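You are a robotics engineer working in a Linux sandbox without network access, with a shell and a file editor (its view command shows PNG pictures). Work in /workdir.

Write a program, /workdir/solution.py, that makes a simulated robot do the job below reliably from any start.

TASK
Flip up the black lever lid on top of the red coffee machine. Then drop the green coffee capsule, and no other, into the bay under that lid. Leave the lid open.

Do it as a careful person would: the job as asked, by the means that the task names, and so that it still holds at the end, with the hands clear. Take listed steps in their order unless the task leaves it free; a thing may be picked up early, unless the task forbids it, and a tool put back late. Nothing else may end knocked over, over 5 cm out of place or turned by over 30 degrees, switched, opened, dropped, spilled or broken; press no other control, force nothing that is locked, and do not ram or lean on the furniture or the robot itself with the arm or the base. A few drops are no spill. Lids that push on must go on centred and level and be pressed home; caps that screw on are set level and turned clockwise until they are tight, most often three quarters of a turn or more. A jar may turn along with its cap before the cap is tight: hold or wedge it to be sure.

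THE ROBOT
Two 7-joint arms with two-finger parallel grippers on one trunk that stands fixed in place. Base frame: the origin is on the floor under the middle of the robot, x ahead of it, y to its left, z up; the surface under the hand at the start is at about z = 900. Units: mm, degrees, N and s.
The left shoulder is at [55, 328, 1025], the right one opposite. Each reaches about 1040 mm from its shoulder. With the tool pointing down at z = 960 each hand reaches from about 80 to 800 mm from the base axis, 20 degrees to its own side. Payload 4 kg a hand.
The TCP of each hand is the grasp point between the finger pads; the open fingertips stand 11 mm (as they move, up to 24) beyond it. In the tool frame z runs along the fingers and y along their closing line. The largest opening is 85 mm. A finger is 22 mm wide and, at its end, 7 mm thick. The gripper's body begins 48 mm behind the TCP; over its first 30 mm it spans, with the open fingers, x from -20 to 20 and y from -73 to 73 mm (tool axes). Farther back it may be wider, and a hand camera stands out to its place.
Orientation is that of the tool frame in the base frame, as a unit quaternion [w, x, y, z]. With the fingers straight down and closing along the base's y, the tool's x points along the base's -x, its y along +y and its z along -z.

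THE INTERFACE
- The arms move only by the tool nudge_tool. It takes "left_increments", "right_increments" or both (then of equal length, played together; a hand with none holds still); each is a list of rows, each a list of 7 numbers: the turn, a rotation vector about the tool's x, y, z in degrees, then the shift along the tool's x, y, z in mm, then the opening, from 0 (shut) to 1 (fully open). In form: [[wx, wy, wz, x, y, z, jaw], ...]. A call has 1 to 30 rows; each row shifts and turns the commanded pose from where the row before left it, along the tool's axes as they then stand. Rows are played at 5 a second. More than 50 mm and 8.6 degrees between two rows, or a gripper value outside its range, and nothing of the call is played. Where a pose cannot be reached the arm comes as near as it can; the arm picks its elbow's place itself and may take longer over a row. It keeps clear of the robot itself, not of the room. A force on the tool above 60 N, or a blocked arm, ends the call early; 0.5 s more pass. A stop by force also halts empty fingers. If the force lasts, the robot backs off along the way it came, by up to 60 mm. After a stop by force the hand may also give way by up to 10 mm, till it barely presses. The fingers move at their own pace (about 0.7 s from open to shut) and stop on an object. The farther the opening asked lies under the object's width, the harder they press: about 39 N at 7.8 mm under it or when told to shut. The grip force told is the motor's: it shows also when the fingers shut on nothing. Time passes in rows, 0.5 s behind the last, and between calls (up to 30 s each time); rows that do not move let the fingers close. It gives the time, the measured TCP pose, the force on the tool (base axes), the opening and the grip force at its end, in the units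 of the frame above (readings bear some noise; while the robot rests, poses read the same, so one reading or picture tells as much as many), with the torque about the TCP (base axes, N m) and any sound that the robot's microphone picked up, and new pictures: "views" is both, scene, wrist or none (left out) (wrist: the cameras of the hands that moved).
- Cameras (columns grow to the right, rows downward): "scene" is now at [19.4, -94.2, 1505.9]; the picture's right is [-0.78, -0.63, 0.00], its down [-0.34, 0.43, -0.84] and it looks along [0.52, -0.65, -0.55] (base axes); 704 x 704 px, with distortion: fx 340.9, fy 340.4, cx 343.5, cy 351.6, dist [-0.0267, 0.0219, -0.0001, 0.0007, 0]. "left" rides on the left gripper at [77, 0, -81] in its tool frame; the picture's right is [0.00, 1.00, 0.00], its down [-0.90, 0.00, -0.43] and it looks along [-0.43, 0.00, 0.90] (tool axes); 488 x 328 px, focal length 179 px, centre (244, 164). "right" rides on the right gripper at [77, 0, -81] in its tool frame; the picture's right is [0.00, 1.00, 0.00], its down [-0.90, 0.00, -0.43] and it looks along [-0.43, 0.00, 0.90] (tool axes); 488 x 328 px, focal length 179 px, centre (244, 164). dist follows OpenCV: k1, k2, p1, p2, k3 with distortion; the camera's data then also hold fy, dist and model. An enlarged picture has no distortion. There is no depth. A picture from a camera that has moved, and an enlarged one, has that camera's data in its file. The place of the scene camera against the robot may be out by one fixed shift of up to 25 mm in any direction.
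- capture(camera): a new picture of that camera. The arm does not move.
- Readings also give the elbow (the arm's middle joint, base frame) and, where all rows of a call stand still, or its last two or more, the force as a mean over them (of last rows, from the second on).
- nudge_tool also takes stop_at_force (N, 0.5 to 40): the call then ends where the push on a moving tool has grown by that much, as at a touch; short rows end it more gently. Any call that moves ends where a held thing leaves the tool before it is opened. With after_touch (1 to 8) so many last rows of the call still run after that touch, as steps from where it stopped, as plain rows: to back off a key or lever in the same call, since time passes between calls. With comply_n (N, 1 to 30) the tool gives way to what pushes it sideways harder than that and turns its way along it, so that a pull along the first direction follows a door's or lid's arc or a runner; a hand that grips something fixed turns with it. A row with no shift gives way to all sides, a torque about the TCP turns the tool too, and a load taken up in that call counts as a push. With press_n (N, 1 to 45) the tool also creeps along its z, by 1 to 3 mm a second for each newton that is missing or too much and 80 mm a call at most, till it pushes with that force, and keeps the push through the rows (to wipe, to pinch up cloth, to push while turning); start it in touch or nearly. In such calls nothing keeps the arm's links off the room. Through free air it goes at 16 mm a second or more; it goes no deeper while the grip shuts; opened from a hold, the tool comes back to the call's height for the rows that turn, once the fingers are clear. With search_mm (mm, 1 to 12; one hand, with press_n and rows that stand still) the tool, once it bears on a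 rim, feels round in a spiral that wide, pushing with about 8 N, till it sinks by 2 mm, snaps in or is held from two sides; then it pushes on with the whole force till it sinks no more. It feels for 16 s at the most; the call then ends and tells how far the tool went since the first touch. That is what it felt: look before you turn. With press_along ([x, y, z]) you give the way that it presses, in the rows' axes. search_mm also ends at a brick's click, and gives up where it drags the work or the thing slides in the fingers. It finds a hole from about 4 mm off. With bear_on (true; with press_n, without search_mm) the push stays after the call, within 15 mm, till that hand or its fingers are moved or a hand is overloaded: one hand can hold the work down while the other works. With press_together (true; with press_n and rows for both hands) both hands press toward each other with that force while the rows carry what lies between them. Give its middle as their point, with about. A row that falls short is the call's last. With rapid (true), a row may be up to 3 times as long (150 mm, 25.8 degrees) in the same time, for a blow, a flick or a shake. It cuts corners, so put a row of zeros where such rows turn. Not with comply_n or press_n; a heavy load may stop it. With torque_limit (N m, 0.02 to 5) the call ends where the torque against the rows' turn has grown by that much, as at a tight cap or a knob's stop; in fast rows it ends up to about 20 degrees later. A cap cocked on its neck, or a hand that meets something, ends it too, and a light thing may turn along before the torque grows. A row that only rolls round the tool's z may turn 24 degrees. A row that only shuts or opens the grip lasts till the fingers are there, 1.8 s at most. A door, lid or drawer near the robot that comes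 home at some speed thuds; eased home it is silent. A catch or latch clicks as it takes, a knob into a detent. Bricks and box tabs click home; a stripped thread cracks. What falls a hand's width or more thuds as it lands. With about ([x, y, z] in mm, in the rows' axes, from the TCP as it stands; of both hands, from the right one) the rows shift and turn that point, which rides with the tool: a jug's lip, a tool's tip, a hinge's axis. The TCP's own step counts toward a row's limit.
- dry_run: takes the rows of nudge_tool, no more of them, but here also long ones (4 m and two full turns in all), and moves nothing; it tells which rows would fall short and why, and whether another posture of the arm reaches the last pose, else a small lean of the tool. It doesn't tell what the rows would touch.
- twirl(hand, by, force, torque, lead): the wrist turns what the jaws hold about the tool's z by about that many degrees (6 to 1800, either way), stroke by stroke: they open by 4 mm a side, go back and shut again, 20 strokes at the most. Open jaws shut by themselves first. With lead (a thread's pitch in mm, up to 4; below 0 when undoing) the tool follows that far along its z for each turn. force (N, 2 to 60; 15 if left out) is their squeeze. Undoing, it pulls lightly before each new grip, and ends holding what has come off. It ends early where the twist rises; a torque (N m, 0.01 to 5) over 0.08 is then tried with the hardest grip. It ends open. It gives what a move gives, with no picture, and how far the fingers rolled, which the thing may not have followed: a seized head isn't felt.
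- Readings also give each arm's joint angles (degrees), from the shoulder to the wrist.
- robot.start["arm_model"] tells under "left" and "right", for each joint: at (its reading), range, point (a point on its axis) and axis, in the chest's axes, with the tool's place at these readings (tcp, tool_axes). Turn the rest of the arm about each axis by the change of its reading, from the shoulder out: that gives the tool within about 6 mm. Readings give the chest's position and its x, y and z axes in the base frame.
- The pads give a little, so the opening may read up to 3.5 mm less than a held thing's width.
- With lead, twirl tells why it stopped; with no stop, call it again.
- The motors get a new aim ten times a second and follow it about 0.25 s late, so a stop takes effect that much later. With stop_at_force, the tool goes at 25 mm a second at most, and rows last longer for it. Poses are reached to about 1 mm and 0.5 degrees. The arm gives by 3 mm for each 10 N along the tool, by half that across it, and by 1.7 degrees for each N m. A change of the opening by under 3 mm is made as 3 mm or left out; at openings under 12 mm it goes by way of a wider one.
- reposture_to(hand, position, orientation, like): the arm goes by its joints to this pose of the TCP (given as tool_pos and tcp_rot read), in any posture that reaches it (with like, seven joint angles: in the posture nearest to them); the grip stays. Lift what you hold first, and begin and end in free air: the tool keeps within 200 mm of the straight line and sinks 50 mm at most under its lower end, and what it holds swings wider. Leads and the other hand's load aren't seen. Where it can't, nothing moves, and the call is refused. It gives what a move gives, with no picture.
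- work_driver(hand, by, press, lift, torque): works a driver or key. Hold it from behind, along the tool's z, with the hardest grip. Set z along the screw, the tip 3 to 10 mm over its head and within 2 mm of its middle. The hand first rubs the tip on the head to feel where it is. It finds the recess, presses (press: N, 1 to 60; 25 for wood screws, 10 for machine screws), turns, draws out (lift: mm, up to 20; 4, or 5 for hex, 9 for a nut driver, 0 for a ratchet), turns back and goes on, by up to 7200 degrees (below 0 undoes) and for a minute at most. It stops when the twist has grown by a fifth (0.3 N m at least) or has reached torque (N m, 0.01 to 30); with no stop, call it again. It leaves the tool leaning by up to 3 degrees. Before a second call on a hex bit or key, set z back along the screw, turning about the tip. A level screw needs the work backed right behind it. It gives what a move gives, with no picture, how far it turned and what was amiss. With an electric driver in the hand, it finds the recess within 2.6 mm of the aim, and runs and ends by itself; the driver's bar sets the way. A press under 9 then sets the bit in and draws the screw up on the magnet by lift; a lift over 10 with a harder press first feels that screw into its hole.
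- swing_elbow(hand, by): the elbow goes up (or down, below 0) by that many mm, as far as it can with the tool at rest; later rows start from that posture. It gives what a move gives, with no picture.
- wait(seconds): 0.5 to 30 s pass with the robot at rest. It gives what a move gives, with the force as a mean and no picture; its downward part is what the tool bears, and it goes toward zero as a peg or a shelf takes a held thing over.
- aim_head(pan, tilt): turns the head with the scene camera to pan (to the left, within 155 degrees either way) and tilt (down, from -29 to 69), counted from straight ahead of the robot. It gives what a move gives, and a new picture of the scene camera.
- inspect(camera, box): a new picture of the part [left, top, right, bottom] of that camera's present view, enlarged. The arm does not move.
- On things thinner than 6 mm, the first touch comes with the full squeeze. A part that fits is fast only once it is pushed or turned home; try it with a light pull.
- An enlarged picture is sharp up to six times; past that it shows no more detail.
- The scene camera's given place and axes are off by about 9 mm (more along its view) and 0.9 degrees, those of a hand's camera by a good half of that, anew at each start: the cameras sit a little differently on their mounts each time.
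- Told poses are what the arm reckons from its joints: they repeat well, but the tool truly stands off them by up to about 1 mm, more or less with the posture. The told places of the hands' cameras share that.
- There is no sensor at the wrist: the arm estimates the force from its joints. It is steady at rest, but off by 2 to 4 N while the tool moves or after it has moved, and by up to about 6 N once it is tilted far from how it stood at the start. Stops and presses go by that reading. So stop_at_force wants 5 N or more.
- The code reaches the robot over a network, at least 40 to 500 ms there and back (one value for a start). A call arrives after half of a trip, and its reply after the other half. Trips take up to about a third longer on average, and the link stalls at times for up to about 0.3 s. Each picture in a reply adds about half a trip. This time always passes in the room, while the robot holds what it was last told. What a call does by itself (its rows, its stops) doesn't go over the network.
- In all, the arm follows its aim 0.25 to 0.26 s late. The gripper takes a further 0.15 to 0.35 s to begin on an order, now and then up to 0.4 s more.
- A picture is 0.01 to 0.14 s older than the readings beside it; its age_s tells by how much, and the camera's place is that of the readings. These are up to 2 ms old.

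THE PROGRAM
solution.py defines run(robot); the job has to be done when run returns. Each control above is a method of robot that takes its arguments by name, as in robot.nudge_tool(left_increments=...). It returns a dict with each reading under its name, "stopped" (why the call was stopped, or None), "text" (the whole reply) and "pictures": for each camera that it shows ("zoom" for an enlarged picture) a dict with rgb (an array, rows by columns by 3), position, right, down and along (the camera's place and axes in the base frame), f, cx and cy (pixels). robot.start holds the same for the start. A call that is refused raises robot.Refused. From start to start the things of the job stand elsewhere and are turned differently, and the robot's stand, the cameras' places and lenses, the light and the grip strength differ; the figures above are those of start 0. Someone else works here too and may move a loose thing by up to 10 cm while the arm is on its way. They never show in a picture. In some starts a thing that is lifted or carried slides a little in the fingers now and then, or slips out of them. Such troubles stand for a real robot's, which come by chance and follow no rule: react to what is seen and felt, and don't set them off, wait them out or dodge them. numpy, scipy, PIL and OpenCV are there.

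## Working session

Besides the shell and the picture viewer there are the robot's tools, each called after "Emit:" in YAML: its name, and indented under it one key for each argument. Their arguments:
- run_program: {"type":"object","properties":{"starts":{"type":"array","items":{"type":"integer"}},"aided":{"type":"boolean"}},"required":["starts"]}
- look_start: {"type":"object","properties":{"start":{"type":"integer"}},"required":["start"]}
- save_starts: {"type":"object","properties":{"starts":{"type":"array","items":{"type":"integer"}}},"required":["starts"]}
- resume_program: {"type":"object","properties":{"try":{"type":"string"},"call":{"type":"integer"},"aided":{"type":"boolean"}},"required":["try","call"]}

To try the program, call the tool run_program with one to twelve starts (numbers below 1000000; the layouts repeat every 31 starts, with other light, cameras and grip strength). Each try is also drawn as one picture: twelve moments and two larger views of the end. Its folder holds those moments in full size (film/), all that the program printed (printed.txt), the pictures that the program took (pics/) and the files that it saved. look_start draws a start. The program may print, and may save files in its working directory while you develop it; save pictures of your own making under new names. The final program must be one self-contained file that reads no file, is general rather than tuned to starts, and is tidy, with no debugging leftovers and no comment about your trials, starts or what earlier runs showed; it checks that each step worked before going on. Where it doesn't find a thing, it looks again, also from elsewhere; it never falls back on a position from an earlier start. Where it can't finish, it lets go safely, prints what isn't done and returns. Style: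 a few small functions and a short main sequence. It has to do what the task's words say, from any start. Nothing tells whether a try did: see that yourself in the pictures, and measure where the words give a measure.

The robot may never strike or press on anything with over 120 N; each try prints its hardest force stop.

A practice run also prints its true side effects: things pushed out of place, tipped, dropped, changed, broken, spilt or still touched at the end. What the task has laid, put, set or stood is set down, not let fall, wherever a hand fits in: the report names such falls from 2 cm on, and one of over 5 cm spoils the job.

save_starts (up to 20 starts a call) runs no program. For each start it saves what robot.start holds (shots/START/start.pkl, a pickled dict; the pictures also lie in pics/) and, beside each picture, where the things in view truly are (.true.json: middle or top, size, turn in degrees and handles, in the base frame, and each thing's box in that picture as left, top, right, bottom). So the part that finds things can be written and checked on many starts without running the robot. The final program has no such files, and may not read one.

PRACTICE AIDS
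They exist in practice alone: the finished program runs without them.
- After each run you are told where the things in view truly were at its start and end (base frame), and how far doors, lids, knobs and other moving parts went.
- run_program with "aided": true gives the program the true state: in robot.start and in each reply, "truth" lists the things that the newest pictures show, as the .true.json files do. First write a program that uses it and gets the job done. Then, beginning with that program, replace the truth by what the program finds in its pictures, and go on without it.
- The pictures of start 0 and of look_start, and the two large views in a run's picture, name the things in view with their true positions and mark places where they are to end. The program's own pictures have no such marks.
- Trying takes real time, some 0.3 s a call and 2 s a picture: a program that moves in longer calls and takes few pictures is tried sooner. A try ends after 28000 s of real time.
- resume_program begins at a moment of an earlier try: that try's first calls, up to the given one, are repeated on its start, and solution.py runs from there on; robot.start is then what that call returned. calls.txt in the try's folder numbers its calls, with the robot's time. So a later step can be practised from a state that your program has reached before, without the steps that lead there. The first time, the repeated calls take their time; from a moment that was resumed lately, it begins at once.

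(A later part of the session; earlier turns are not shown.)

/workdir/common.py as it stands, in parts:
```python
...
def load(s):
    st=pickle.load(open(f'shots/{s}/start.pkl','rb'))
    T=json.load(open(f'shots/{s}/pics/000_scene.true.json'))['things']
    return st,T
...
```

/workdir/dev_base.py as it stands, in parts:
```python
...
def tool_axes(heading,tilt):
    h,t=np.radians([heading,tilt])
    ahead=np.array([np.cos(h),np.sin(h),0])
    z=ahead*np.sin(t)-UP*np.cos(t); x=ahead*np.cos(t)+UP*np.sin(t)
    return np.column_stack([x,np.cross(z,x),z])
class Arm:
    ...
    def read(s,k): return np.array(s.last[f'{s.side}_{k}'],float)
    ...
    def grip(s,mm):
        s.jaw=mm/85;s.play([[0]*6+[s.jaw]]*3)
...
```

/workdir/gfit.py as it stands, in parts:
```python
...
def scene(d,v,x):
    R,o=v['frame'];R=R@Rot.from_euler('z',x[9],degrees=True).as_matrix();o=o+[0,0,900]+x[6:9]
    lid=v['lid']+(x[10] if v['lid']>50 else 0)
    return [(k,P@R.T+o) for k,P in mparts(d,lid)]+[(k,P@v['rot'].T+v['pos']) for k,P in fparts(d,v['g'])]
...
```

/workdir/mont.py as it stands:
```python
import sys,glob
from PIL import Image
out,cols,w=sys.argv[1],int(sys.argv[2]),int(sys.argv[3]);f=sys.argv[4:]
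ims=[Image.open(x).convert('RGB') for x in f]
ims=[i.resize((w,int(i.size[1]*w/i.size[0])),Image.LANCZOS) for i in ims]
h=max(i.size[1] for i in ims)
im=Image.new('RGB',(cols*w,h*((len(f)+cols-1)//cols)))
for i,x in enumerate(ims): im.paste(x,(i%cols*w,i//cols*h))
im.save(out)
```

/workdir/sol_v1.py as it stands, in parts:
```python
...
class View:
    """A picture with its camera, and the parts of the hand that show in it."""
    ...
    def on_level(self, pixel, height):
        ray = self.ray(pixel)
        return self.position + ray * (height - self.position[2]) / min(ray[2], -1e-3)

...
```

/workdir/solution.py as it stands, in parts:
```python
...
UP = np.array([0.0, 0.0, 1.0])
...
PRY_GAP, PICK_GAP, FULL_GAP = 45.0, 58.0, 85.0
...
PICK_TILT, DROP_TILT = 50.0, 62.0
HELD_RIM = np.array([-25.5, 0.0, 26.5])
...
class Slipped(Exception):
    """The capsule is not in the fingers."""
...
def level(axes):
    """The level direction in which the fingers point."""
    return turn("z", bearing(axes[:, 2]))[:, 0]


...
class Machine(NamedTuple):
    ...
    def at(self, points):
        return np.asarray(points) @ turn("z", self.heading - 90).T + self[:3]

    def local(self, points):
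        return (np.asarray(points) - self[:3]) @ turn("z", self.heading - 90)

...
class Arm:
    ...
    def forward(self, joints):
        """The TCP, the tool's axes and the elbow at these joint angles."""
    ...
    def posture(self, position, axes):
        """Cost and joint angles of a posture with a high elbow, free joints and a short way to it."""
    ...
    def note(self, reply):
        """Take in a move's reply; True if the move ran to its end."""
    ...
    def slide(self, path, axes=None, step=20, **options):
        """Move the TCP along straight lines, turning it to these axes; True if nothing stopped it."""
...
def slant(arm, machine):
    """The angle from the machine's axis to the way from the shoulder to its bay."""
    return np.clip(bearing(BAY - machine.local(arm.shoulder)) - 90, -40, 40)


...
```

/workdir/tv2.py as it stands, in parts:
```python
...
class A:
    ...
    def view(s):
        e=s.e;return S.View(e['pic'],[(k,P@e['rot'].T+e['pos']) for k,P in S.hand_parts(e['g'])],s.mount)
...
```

```bash
cd /workdir && cat > e2.py <<'E'


def show(arm, machine):
    arm.view()
    for t in arm.readings.get("truth", []):
        if t["name"] == "coffee capsule" and t["size"][2] < 30 or t["name"] == "coffee capsule" and t["centre"][2] != 917:
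            print("  truth", machine.local(t["centre"]).round(), t.get("tilt"), t["size"])


def run(robot):
    arm = Arm(robot, "right") if "arm_model" in robot.start else None
    arm.gap = 0
    machine = Machine(*M, 899.5, H, 95)
    axes = tool_axes(machine.heading + slant(arm, machine), DROP_TILT)
    print("t", arm.readings["time_s"], machine.local(arm.position).round(), arm.opening)
    try:
        arm.slide([arm.position + 60 * UP], step=12)
        print("t", arm.readings["time_s"], machine.local(arm.position).round(), arm.opening)
        arm.slide([machine.at([60, -110, 100])], axes, step=16)
        print("t", arm.readings["time_s"], machine.local(arm.position).round(), arm.opening, arm.read("joint angles"), arm.read("elbow"))
        arm.slide([machine.at([20, -60, 310])], axes, step=16)
        print("t", arm.readings["time_s"], machine.local(arm.position).round(), arm.opening, arm.read("joint angles"), arm.read("elbow"))
    except Slipped:
        print("slip t", arm.readings["time_s"], machine.local(arm.position).round(), machine.local(arm.position + arm.axes @ HELD_RIM).round(), arm.readings["text"][:600])
        arm.grip(PICK_GAP)
        show(arm, machine)
        arm.slide([arm.position + 150 * UP])
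        show(arm, machine)
E
python - <<'E'
import numpy as np
# lid middle at shut is 45 behind origin
for n,(x,y,h) in {130:(889,-299,None)}.items(): pass
E
grep -h "Done" runs/017_start130/printed.txt; python - <<'E'
import json,glob,sys
sys.path.insert(0,'/workdir')
for s in (6,25):
    for f in glob.glob(f'/workdir/shots/{s}/pics/*scene.true.json'):
        d=json.load(open(f))
        d=d if isinstance(d,list) else d.get('things',d)
        for t in d:
            if t['name'] in('capsule lid',): print(s,t)
E
```

```text
6 {'name': 'capsule lid', 'centre': [889.0, -299.0, 1142.0], 'handles': [[851.0, -275.0, 1143.0]], 'moves': 'turns', 'axis': [0.53, 0.85, 0.0], 'pivot': [947.0, -335.0, 1141.0], 'now': -0.0, 'shut_open': [0.0, 95.0], 'box': [209, 293, 237, 312]}
25 {'name': 'capsule lid', 'centre': [563.0, -721.0, 1142.0], 'handles': [[544.0, -681.0, 1143.0]], 'moves': 'turns', 'axis': [0.91, 0.42, 0.0], 'pivot': [591.0, -783.0, 1141.0], 'now': -0.0, 'shut_open': [0.0, 95.0], 'box': [240, 277, 265, 294]}
```

```bash
cd /workdir && (cat sol_v1.py e2.py; echo "M,H=(851,-275),-32") > solution.py
```

```text
(no output)
```

Emit:
resume_program:
  try: "017_start130"
  call: 42
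  aided: true

```text
start 130: the program ran to its end; ended at 92 s after 6 calls; force stops 0; side effects: none; picture: runs/019_start130/film.png
truly, at the start (base frame, mm): capsule lid middle [889.0, -299.0, 1142.0], turned to -0.0 degrees (shut 0.0, open 95.0); coffee capsule middle [271.0, -620.0, 913.0], turned 58.0 degrees; front left hob knob middle [369.0, 318.0, 783.0], turned to 0.0 degrees (shut 0.0, open 270.0); oven function dial middle [317.0, 379.0, 785.0], turned to 0.0 degrees (shut 0.0, open 180.0); back left hob knob middle [410.0, 268.0, 783.0], turned to 0.0 degrees (shut 0.0, open 270.0); capsule box middle [652.0, -606.0, 942.0], turned 40.0 degrees; back right hob knob middle [545.0, 107.0, 783.0], turned to 0.0 degrees (shut 0.0, open 270.0)
truly, at the end (base frame, mm): capsule lid middle [953.0, -338.0, 1209.0], turned to 95.0 degrees (shut 0.0, open 95.0); coffee capsule middle [434.0, -544.0, 916.0], turned 105.0 degrees; coffee capsule middle [623.0, -604.0, 917.0], turned -50.0 degrees; front left hob knob middle [369.0, 318.0, 783.0], turned to 0.0 degrees (shut 0.0, open 270.0); capsule box middle [652.0, -606.0, 942.0], turned 40.0 degrees; coffee capsule middle [654.0, -578.0, 917.0], turned -50.0 degrees; oven function dial middle [317.0, 379.0, 785.0], turned to 0.0 degrees (shut 0.0, open 180.0); back left hob knob middle [410.0, 268.0, 783.0], turned to 0.0 degrees (shut 0.0, open 270.0); coffee capsule middle [649.0, -634.0, 917.0], turned -50.0 degrees; coffee capsule middle [680.0, -609.0, 917.0], turned -50.0 degrees; kitchen roll middle [668.0, -782.0, 1045.0], turned -50.0 degrees; back right hob knob middle [545.0, 107.0, 783.0], turned to 0.0 degrees (shut 0.0, open 270.0)
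truly, parts that move: capsule lid turns from 0 (shut) to 95 (open) degrees: -0 at the start, -0 to 95 on the way, 95 at the end; front left hob knob turns from 0 (shut) to 270 (open) degrees: 0 at the start, 0 to 0 on the way, 0 at the end; oven function dial turns from 0 (shut) to 180 (open) degrees: 0 at the start, 0 to 0 on the way, 0 at the end; back left hob knob turns from 0 (shut) to 270 (open) degrees: 0 at the start, 0 to 0 on the way, 0 at the end; back right hob knob turns from 0 (shut) to 270 (open) degrees: 0 at the start, 0 to 0 on the way, 0 at the end
t 83.4 [ 603. -313.   37.] 32.4
t 85.3 [ 602. -313.   97.] 32.4
STOP stopped in row 11 (right hand): the held thing left the tool; the commanded pose is now the measured one 0.0 87.8
slip t 87.8 [ 451. -256.   97.] [ 448. -251.   61.] time_s: 87.8
left_tool_pos: [373.7, 335.5, 1129.5]
left_tcp_rot: [0.001, 0.0, 1.0, -0.001]
left_ft_force: [1.3, 0.1, -0.5]
left_ft_torque: [-0.18, 0.33, 0.0]
left_opening: 85.2
left_grasp_force: 0.0
left_joint angles: [-107.5, -17.6, -80.2, 89.9, -17.5, 93.0, -153.2]
left_elbow: [90.0, 200.0, 1424.2]
right_tool_pos: [394.9, -521.3, 996.6]
right_tcp_rot: [0.006, 0.894, -0.006, 0.449]
right_ft_force: [1.6, 1.3, 0.3]
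right_ft_torque: [-0.09, 0.05, 0.08]
right_opening: 0.0
right_grasp_force: 34.3
right_joint angles: [44.5, -36.8, 82.0, 143.9, -47.9, 0.8, 96.5]
right_elbow: [-107.9, -510.9, 1366.0]
  truth [ 449. -211.   16.] 90 [33.0, 31.0, 27.0]
  truth [400. -19.  18.] 0 [33.0, 31.0, 27.0]
  truth [361.  -6.  18.] 0 [33.0, 31.0, 27.0]
  truth [411.  19.  18.] 0 [33.0, 31.0, 27.0]
  truth [374.  32.  18.] 0 [33.0, 31.0, 27.0]
  truth [ 449. -211.   16.] 90 [33.0, 31.0, 27.0]
  truth [400. -19.  18.] 0 [33.0, 31.0, 27.0]
  truth [361.  -6.  18.] 0 [33.0, 31.0, 27.0]
  truth [411.  19.  18.] 0 [33.0, 31.0, 27.0]
  truth [374.  32.  18.] 0 [33.0, 31.0, 27.0]
```

```bash
cd /workdir && cat > e3.py <<'E'


def show(arm, machine):
    arm.view()
    for t in arm.readings.get("truth", []):
        if t["name"] == "coffee capsule" and t["centre"][2] != 917:
            print("  truth", machine.local(t["centre"]).round(), t.get("tilt"), "tool", ((t["centre"] - arm.position) @ arm.axes).round(1))


def run(robot):
    arm = Arm(robot, "right")
    arm.gap = PICK_GAP
    machine = Machine(*M, 899.5, H, 95)
    axes = tool_axes(machine.heading + slant(arm, machine), DROP_TILT)
    arm.slide([arm.position - 8 * UP + 3 * level(arm.axes)])
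    arm.grip(0)
    show(arm, machine)
    try:
        arm.slide([arm.position + 100 * UP], step=12)
        print("t", arm.readings["time_s"], machine.local(arm.position).round(), arm.opening)
        show(arm, machine)
        for goal in (machine.at([70, -90, 130]), machine.at([20, -60, 310])):
            start, first, last = arm.position, arm.read("joint angles"), arm.posture(goal, axes)[1]
            hops = int(max(abs(last - first).max() / 25, np.linalg.norm(goal - start) / 90)) + 1
            for share in np.arange(1, hops + 1) / hops:
                joints = first + share * (last - first)
                orientation = Rotation.from_matrix(axes if share == 1 else arm.forward(joints)[1]).as_quat()
                arm.note(robot.reposture_to(hand="right", position=(start + share * (goal - start)).tolist(),
                                            orientation=np.roll(orientation, 1).tolist(), like=joints.tolist()))
                print("t", arm.readings["time_s"], machine.local(arm.position).round(), arm.opening, arm.read("joint angles").round(), arm.axes[2].round(2))
        show(arm, machine)
    except Slipped:
        print("slip t", arm.readings["time_s"], machine.local(arm.position).round(), machine.local(arm.position + arm.axes @ HELD_RIM).round())
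        arm.grip(PICK_GAP)
        show(arm, machine)
E
(cat sol_v1.py e3.py; echo "M,H=(851,-275),-32") > solution.py
```

```text
(no output)
```

Emit:
resume_program:
  try: "017_start130"
  call: 40
  aided: true

```text
start 130: the program ran to its end; ended at 92 s after 8 calls; force stops 0; side effects: none; picture: runs/020_start130/film.png
truly, at the start (base frame, mm): capsule lid middle [889.0, -299.0, 1142.0], turned to -0.0 degrees (shut 0.0, open 95.0); coffee capsule middle [271.0, -620.0, 913.0], turned 58.0 degrees; front left hob knob middle [369.0, 318.0, 783.0], turned to 0.0 degrees (shut 0.0, open 270.0); oven function dial middle [317.0, 379.0, 785.0], turned to 0.0 degrees (shut 0.0, open 180.0); back left hob knob middle [410.0, 268.0, 783.0], turned to 0.0 degrees (shut 0.0, open 270.0); capsule box middle [652.0, -606.0, 942.0], turned 40.0 degrees; back right hob knob middle [545.0, 107.0, 783.0], turned to 0.0 degrees (shut 0.0, open 270.0)
truly, at the end (base frame, mm): capsule lid middle [953.0, -338.0, 1209.0], turned to 95.0 degrees (shut 0.0, open 95.0); coffee capsule middle [343.0, -808.0, 915.0], turned -73.0 degrees; coffee capsule middle [623.0, -604.0, 917.0], turned -50.0 degrees; capsule box middle [652.0, -606.0, 942.0], turned 40.0 degrees; coffee capsule middle [654.0, -578.0, 917.0], turned -50.0 degrees; coffee capsule middle [649.0, -634.0, 917.0], turned -50.0 degrees; front left hob knob middle [369.0, 318.0, 783.0], turned to 0.0 degrees (shut 0.0, open 270.0); oven function dial middle [317.0, 379.0, 785.0], turned to 0.0 degrees (shut 0.0, open 180.0); back left hob knob middle [410.0, 268.0, 783.0], turned to 0.0 degrees (shut 0.0, open 270.0); coffee capsule middle [680.0, -609.0, 917.0], turned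 -50.0 degrees; kitchen roll middle [668.0, -782.0, 1045.0], turned -50.0 degrees; hand towel middle [413.0, -319.0, 676.0], its own corners [[533.0, -211.0, 459.0], [280.0, -417.0, 468.0], [300.0, -428.0, 573.0], [532.0, -222.0, 582.0]], 5% lying open; back right hob knob middle [545.0, 107.0, 783.0], turned to 0.0 degrees (shut 0.0, open 270.0)
truly, parts that move: capsule lid turns from 0 (shut) to 95 (open) degrees: -0 at the start, -0 to 95 on the way, 95 at the end; front left hob knob turns from 0 (shut) to 270 (open) degrees: 0 at the start, 0 to 0 on the way, 0 at the end; oven function dial turns from 0 (shut) to 180 (open) degrees: 0 at the start, 0 to 0 on the way, 0 at the end; back left hob knob turns from 0 (shut) to 270 (open) degrees: 0 at the start, 0 to 0 on the way, 0 at the end; back right hob knob turns from 0 (shut) to 270 (open) degrees: 0 at the start, 0 to 0 on the way, 0 at the end
  truth [ 600. -309.   14.] 0 tool [-10.4   0.3  10.3]
t 86.7 [ 600. -310.  128.] 32.4
  truth [ 599. -308.  114.] 0 tool [-10.3  -0.2  11. ]
STOP stopped (right hand): the held thing left the tool; the commanded pose is now the measured one 0.0 89.5
slip t 89.5 [ 526. -279.  128.] [ 530. -276.   92.]
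  truth [ 721. -148.   16.] 180 tool [-79.1 215.2 124.5]
```

```bash
cd /workdir && ls -t | head -8 && ls runs/020_start130/pics | grep png | tr '\n' ' ' && cat runs/020_start130/calls.txt | tail -9
```

```text
runs
solution.py
e3.py
e2.py
e1.py
mk.sh
sol_v1.py
tv4.py
052_right.png 056_right.png 058_right.png 062_right.png 40 81.1 s capture
41 82.0 s nudge_tool
42 84.2 s nudge_tool
43 84.2 s capture
44 86.7 s nudge_tool
45 86.7 s capture
46 89.5 s reposture_to
47 91.7 s nudge_tool
48 91.8 s capture
```

```bash
cd /workdir && P=runs/020_start130/pics; python mont.py /tmp/m1.png 3 488 $P/056_right.png $P/058_right.png $P/062_right.png
```

```text
(no output)
```

View /tmp/m1.png

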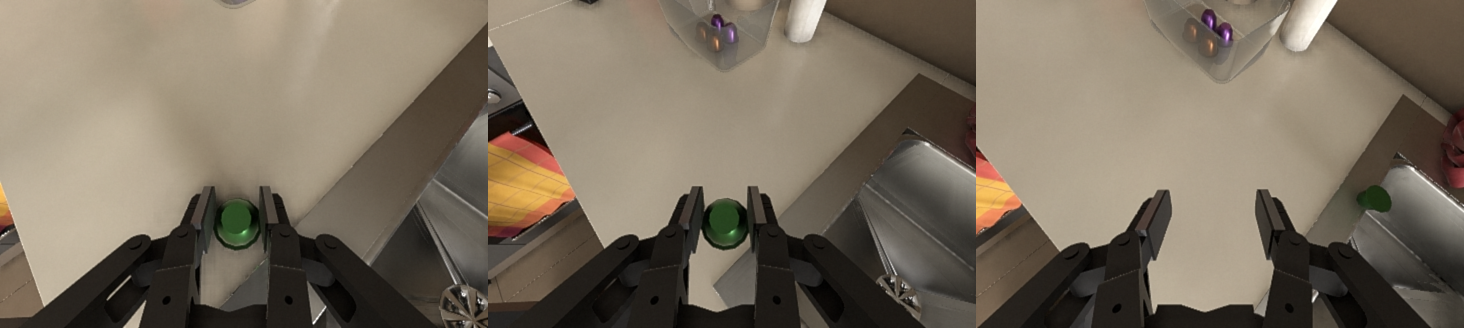

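```bash
cd /workdir && sed -i 's/    arm.grip(0)/    arm.grip(GAP); print("grip", arm.opening, arm.read("grasp_force"))/; s/- 8 \* UP + 3 \* level/- DEEP * UP + DEEP * 3 \/ 8 * level/' e3.py && cat >> e3.py <<'E'


def note(self, reply):
    self.readings.update(reply)
    if reply["stopped"] and "left the tool" in reply["stopped"]:
        print(reply["stopped"], self.opening, self.read("grasp_force"), reply["text"].split("right_elbow")[1][30:])
        raise Slipped("x")
    return not reply["stopped"]
Arm.note = note
E
(cat sol_v1.py e3.py; echo "M,H,GAP,DEEP=(851,-275),-32,30,8") > solution.py
```

```text
(no output)
```

Emit:
resume_program:
  try: "017_start130"
  call: 40
  aided: true

```text
start 130: the program crashed; ended at 93 s after 8 calls; force stops 0; side effects: coffee capsule is still touched; picture: runs/021_start130/film.png
truly, at the start (base frame, mm): capsule lid middle [889.0, -299.0, 1142.0], turned to -0.0 degrees (shut 0.0, open 95.0); coffee capsule middle [271.0, -620.0, 913.0], turned 58.0 degrees; front left hob knob middle [369.0, 318.0, 783.0], turned to 0.0 degrees (shut 0.0, open 270.0); oven function dial middle [317.0, 379.0, 785.0], turned to 0.0 degrees (shut 0.0, open 180.0); back left hob knob middle [410.0, 268.0, 783.0], turned to 0.0 degrees (shut 0.0, open 270.0); capsule box middle [652.0, -606.0, 942.0], turned 40.0 degrees; back right hob knob middle [545.0, 107.0, 783.0], turned to 0.0 degrees (shut 0.0, open 270.0)
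truly, at the end (base frame, mm): capsule lid middle [953.0, -338.0, 1209.0], turned to 95.0 degrees (shut 0.0, open 95.0); coffee capsule middle [402.0, -529.0, 1015.0], turned 53.0 degrees; coffee capsule middle [623.0, -604.0, 917.0], turned -50.0 degrees; coffee capsule middle [654.0, -578.0, 917.0], turned -50.0 degrees; capsule box middle [652.0, -606.0, 942.0], turned 40.0 degrees; coffee capsule middle [649.0, -634.0, 917.0], turned -50.0 degrees; coffee capsule middle [680.0, -609.0, 917.0], turned -50.0 degrees; front left hob knob middle [369.0, 318.0, 783.0], turned to 0.0 degrees (shut 0.0, open 270.0); oven function dial middle [317.0, 379.0, 785.0], turned to 0.0 degrees (shut 0.0, open 180.0); back left hob knob middle [410.0, 268.0, 783.0], turned to 0.0 degrees (shut 0.0, open 270.0); kitchen roll middle [668.0, -782.0, 1045.0], turned -50.0 degrees; hand towel middle [413.0, -319.0, 676.0], its own corners [[533.0, -211.0, 459.0], [280.0, -417.0, 468.0], [300.0, -428.0, 573.0], [532.0, -222.0, 582.0]], 5% lying open; beige pot middle [819.0, -681.0, 1003.0], turned -50.0 degrees; back right hob knob middle [545.0, 107.0, 783.0], turned to 0.0 degrees (shut 0.0, open 270.0)
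truly, parts that move: capsule lid turns from 0 (shut) to 95 (open) degrees: -0 at the start, -0 to 95 on the way, 95 at the end; front left hob knob turns from 0 (shut) to 270 (open) degrees: 0 at the start, 0 to 0 on the way, 0 at the end; oven function dial turns from 0 (shut) to 180 (open) degrees: 0 at the start, 0 to 0 on the way, 0 at the end; back left hob knob turns from 0 (shut) to 270 (open) degrees: 0 at the start, 0 to 0 on the way, 0 at the end; back right hob knob turns from 0 (shut) to 270 (open) degrees: 0 at the start, 0 to 0 on the way, 0 at the end
grip 32.4 17.2
  truth [ 600. -309.   14.] 0 tool [-9.8  0.2 10.7]
t 87.3 [ 600. -310.  129.] 32.4
  truth [ 600. -309.  114.] 1 tool [-10.6   0.2  10.5]
t 90.0 [ 524. -279.  130.] 32.4 [  9. -22.  62. 136. -26.  21.  75.] [ 0.7   0.14 -0.7 ]
t 92.8 [ 450. -248.  130.] 32.4 [ -8. -12.  23. 138.  -7.   7.  36.] [ 0.66  0.27 -0.7 ]
Traceback (most recent call last):
  File "solution.py", line 690, in run
    arm.note(robot.reposture_to(hand="right", position=(start + share * (goal - start)).tolist(),
             ~~~~~~~~~~~~~~~~~~^^^^^^^^^^^^^^^^^^^^^^^^^^^^^^^^^^^^^^^^^^^^^^^^^^^^^^^^^^^^^^^^^^
Refused: it found no way there; nothing moved
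```

```bash
cd /workdir && python - <<'E'
s=open('e3.py').read()
s=s.replace('''                arm.note(robot.reposture_to(hand="right", position=(start + share * (goal - start)).tolist(),
                                            orientation=np.roll(orientation, 1).tolist(), like=joints.tolist()))
''','''                try:
                    arm.note(robot.reposture_to(hand="right", position=(start + share * (goal - start)).tolist(),
                                            orientation=np.roll(orientation, 1).tolist(), like=joints.tolist()))
                except robot.Refused:
                    print("refused", joints.round(), arm.forward(joints)[0].round(), (start + share * (goal - start)).round())
                    continue
                show(arm, machine)
''')
open('e3.py','w').write(s)
E
(cat sol_v1.py e3.py; echo "M,H,GAP,DEEP=(851,-275),-32,30,8") > solution.py
```

```text
(no output)
```

Emit:
resume_program:
  try: "017_start130"
  call: 40
  aided: true

```text
start 130: the program ran to its end; ended at 102 s after 23 calls; force stops 0; side effects: coffee capsule is still touched; picture: runs/022_start130/film.png
truly, at the start (base frame, mm): capsule lid middle [889.0, -299.0, 1142.0], turned to -0.0 degrees (shut 0.0, open 95.0); coffee capsule middle [271.0, -620.0, 913.0], turned 58.0 degrees; front left hob knob middle [369.0, 318.0, 783.0], turned to 0.0 degrees (shut 0.0, open 270.0); oven function dial middle [317.0, 379.0, 785.0], turned to 0.0 degrees (shut 0.0, open 180.0); back left hob knob middle [410.0, 268.0, 783.0], turned to 0.0 degrees (shut 0.0, open 270.0); capsule box middle [652.0, -606.0, 942.0], turned 40.0 degrees; back right hob knob middle [545.0, 107.0, 783.0], turned to 0.0 degrees (shut 0.0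, open 270.0)
truly, at the end (base frame, mm): capsule lid middle [953.0, -338.0, 1209.0], turned to 95.0 degrees (shut 0.0, open 95.0); coffee capsule middle [794.0, -259.0, 1196.0], turned 62.0 degrees; capsule bay top [908.0, -310.0, 1108.0], turned -122.0 degrees; coffee machine lungo key middle [961.0, -391.0, 1110.0], slid to -0.0 (shut 0.0, open 3.0); coffee machine espresso key middle [1004.0, -323.0, 1110.0], slid to -0.0 (shut 0.0, open 3.0); coffee machine power key middle [993.0, -411.0, 1110.0], slid to -0.0 (shut 0.0, open 3.0); capsule coffee machine middle [979.0, -355.0, 1019.0], turned -122.0 degrees; front left hob knob middle [369.0, 318.0, 783.0], turned to 0.0 degrees (shut 0.0, open 270.0); oven function dial middle [317.0, 379.0, 785.0], turned to 0.0 degrees (shut 0.0, open 180.0); back left hob knob middle [410.0, 268.0, 783.0], turned to 0.0 degrees (shut 0.0, open 270.0); water tank middle [1089.0, -424.0, 1015.0], turned -50.0 degrees; wooden spoon middle [1200.0, -173.0, 1049.0], turned -2.0 degrees; serving spoon middle [1197.0, -134.0, 1049.0], turned -80.0 degrees; back right hob knob middle [545.0, 107.0, 783.0], turned to 0.0 degrees (shut 0.0, open 270.0)
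truly, parts that move: capsule lid turns from 0 (shut) to 95 (open) degrees: -0 at the start, -0 to 95 on the way, 95 at the end; front left hob knob turns from 0 (shut) to 270 (open) degrees: 0 at the start, 0 to 0 on the way, 0 at the end; oven function dial turns from 0 (shut) to 180 (open) degrees: 0 at the start, 0 to 0 on the way, 0 at the end; back left hob knob turns from 0 (shut) to 270 (open) degrees: 0 at the start, 0 to 0 on the way, 0 at the end; back right hob knob turns from 0 (shut) to 270 (open) degrees: 0 at the start, 0 to 0 on the way, 0 at the end; oven temperature dial turns from 0 (shut) to 300 (open) degrees: 0 at the start, 0 to 0 on the way, 0 at the end; coffee machine lungo key slides from 0 (shut) to 3 (open) mm: -0 at the start, -0 to -0 on the way, -0 at the end; coffee machine power key slides from 0 (shut) to 3 (open) mm: -0 at the start, -0 to -0 on the way, -0 at the end
grip 32.4 17.2
  truth [ 600. -309.   14.] 0 tool [-9.8  0.2 10.7]
t 86.8 [ 601. -311.  129.] 32.4
  truth [ 600. -309.  114.] 0 tool [-9.8 -0.  11.1]
  truth [ 527. -278.  114.] 10 tool [-10.2  -0.2  11.1]
t 89.4 [ 526. -279.  129.] 32.4 [  9. -22.  62. 136. -26.  22.  76.] [ 0.69  0.14 -0.71]
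  truth [ 453. -246.  116.] 17 tool [-10.1   0.3  10.7]
t 92.3 [ 449. -248.  130.] 32.4 [ -5. -12.  26. 139.  -5.   7.  35.] [ 0.66  0.27 -0.7 ]
refused [ 11.  -5.  52. 120. -22.  16.  60.] [ 458. -629. 1102.] [ 470. -477. 1029.]
refused [ 10.   3.  39. 117. -20.   8.  48.] [ 546. -579. 1106.] [ 537. -430. 1029.]
refused [  8.  11.  26. 115. -17.  -1.  35.] [ 629. -501. 1091.] [ 604. -382. 1029.]
  truth [ 146. -116.  116.] 15 tool [-10.   -0.7  11. ]
t 95.0 [ 146. -121.  130.] 32.4 [ 24.  20.  21. 119. -28. -18.  28.] [ 0.84  0.21 -0.51]
  truth [ 67. -86. 116.] 12 tool [-9.2 -0.3 11.2]
t 96.9 [ 70. -90. 130.] 32.4 [  4.  27.  -1. 110. -12. -18.  10.] [ 0.88  0.   -0.47]
  truth [ 50. -76. 176.] 12 tool [-9.7 -0.1 11.2]
t 98.9 [ 53. -80. 190.] 32.4 [  6.  23.   2. 102.  -7.  -6.   4.] [ 0.88 -0.02 -0.47]
  truth [ 33. -66. 236.] 12 tool [-9.5 -0.1 10.8]
t 100.4 [ 36. -70. 250.] 32.4 [10. 21.  6. 92. -7.  5.  4.] [ 0.88 -0.02 -0.47]
  truth [ 16. -56. 296.] 12 tool [-9.9 -0.3 11.2]
t 101.9 [ 19. -60. 310.] 32.4 [16. 21. 13. 80.  2. 18. -8.] [ 0.88 -0.   -0.47]
  truth [ 17. -57. 296.] 12 tool [-10.4  -0.4  10.3]
```

```bash
cd /workdir && cat > /tmp/edge.py <<'E'
import json,sys,numpy as np
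sys.path.insert(0,'/workdir')
from PIL import Image
import sol_v1 as S
f='/workdir/runs/017_start118/pics/068_right'
d=json.load(open(f+'.json')); d={k:(np.array(v) if isinstance(v,list) else v) for k,v in d.items()}
d['rgb']=np.array(Image.open(f+'.png').convert('RGB'))
v=S.View(d); m=S.Machine(544,-681,900,-65.2,95)
s=488/400
for name,p in dict(corner=(140,141),right=(255,266),left=(20,250),capsule=(253,165),box=(300,140)).items():
    print(name,m.local(v.on_level(np.array(p)*s,900)).round())
E
python /tmp/edge.py
```

```text
corner [ -63. -224.    0.]
right [ 381. -368.    0.]
left [-185. -615.    0.]
capsule [ 281. -132.    0.]
box [385.   7.   0.]
```

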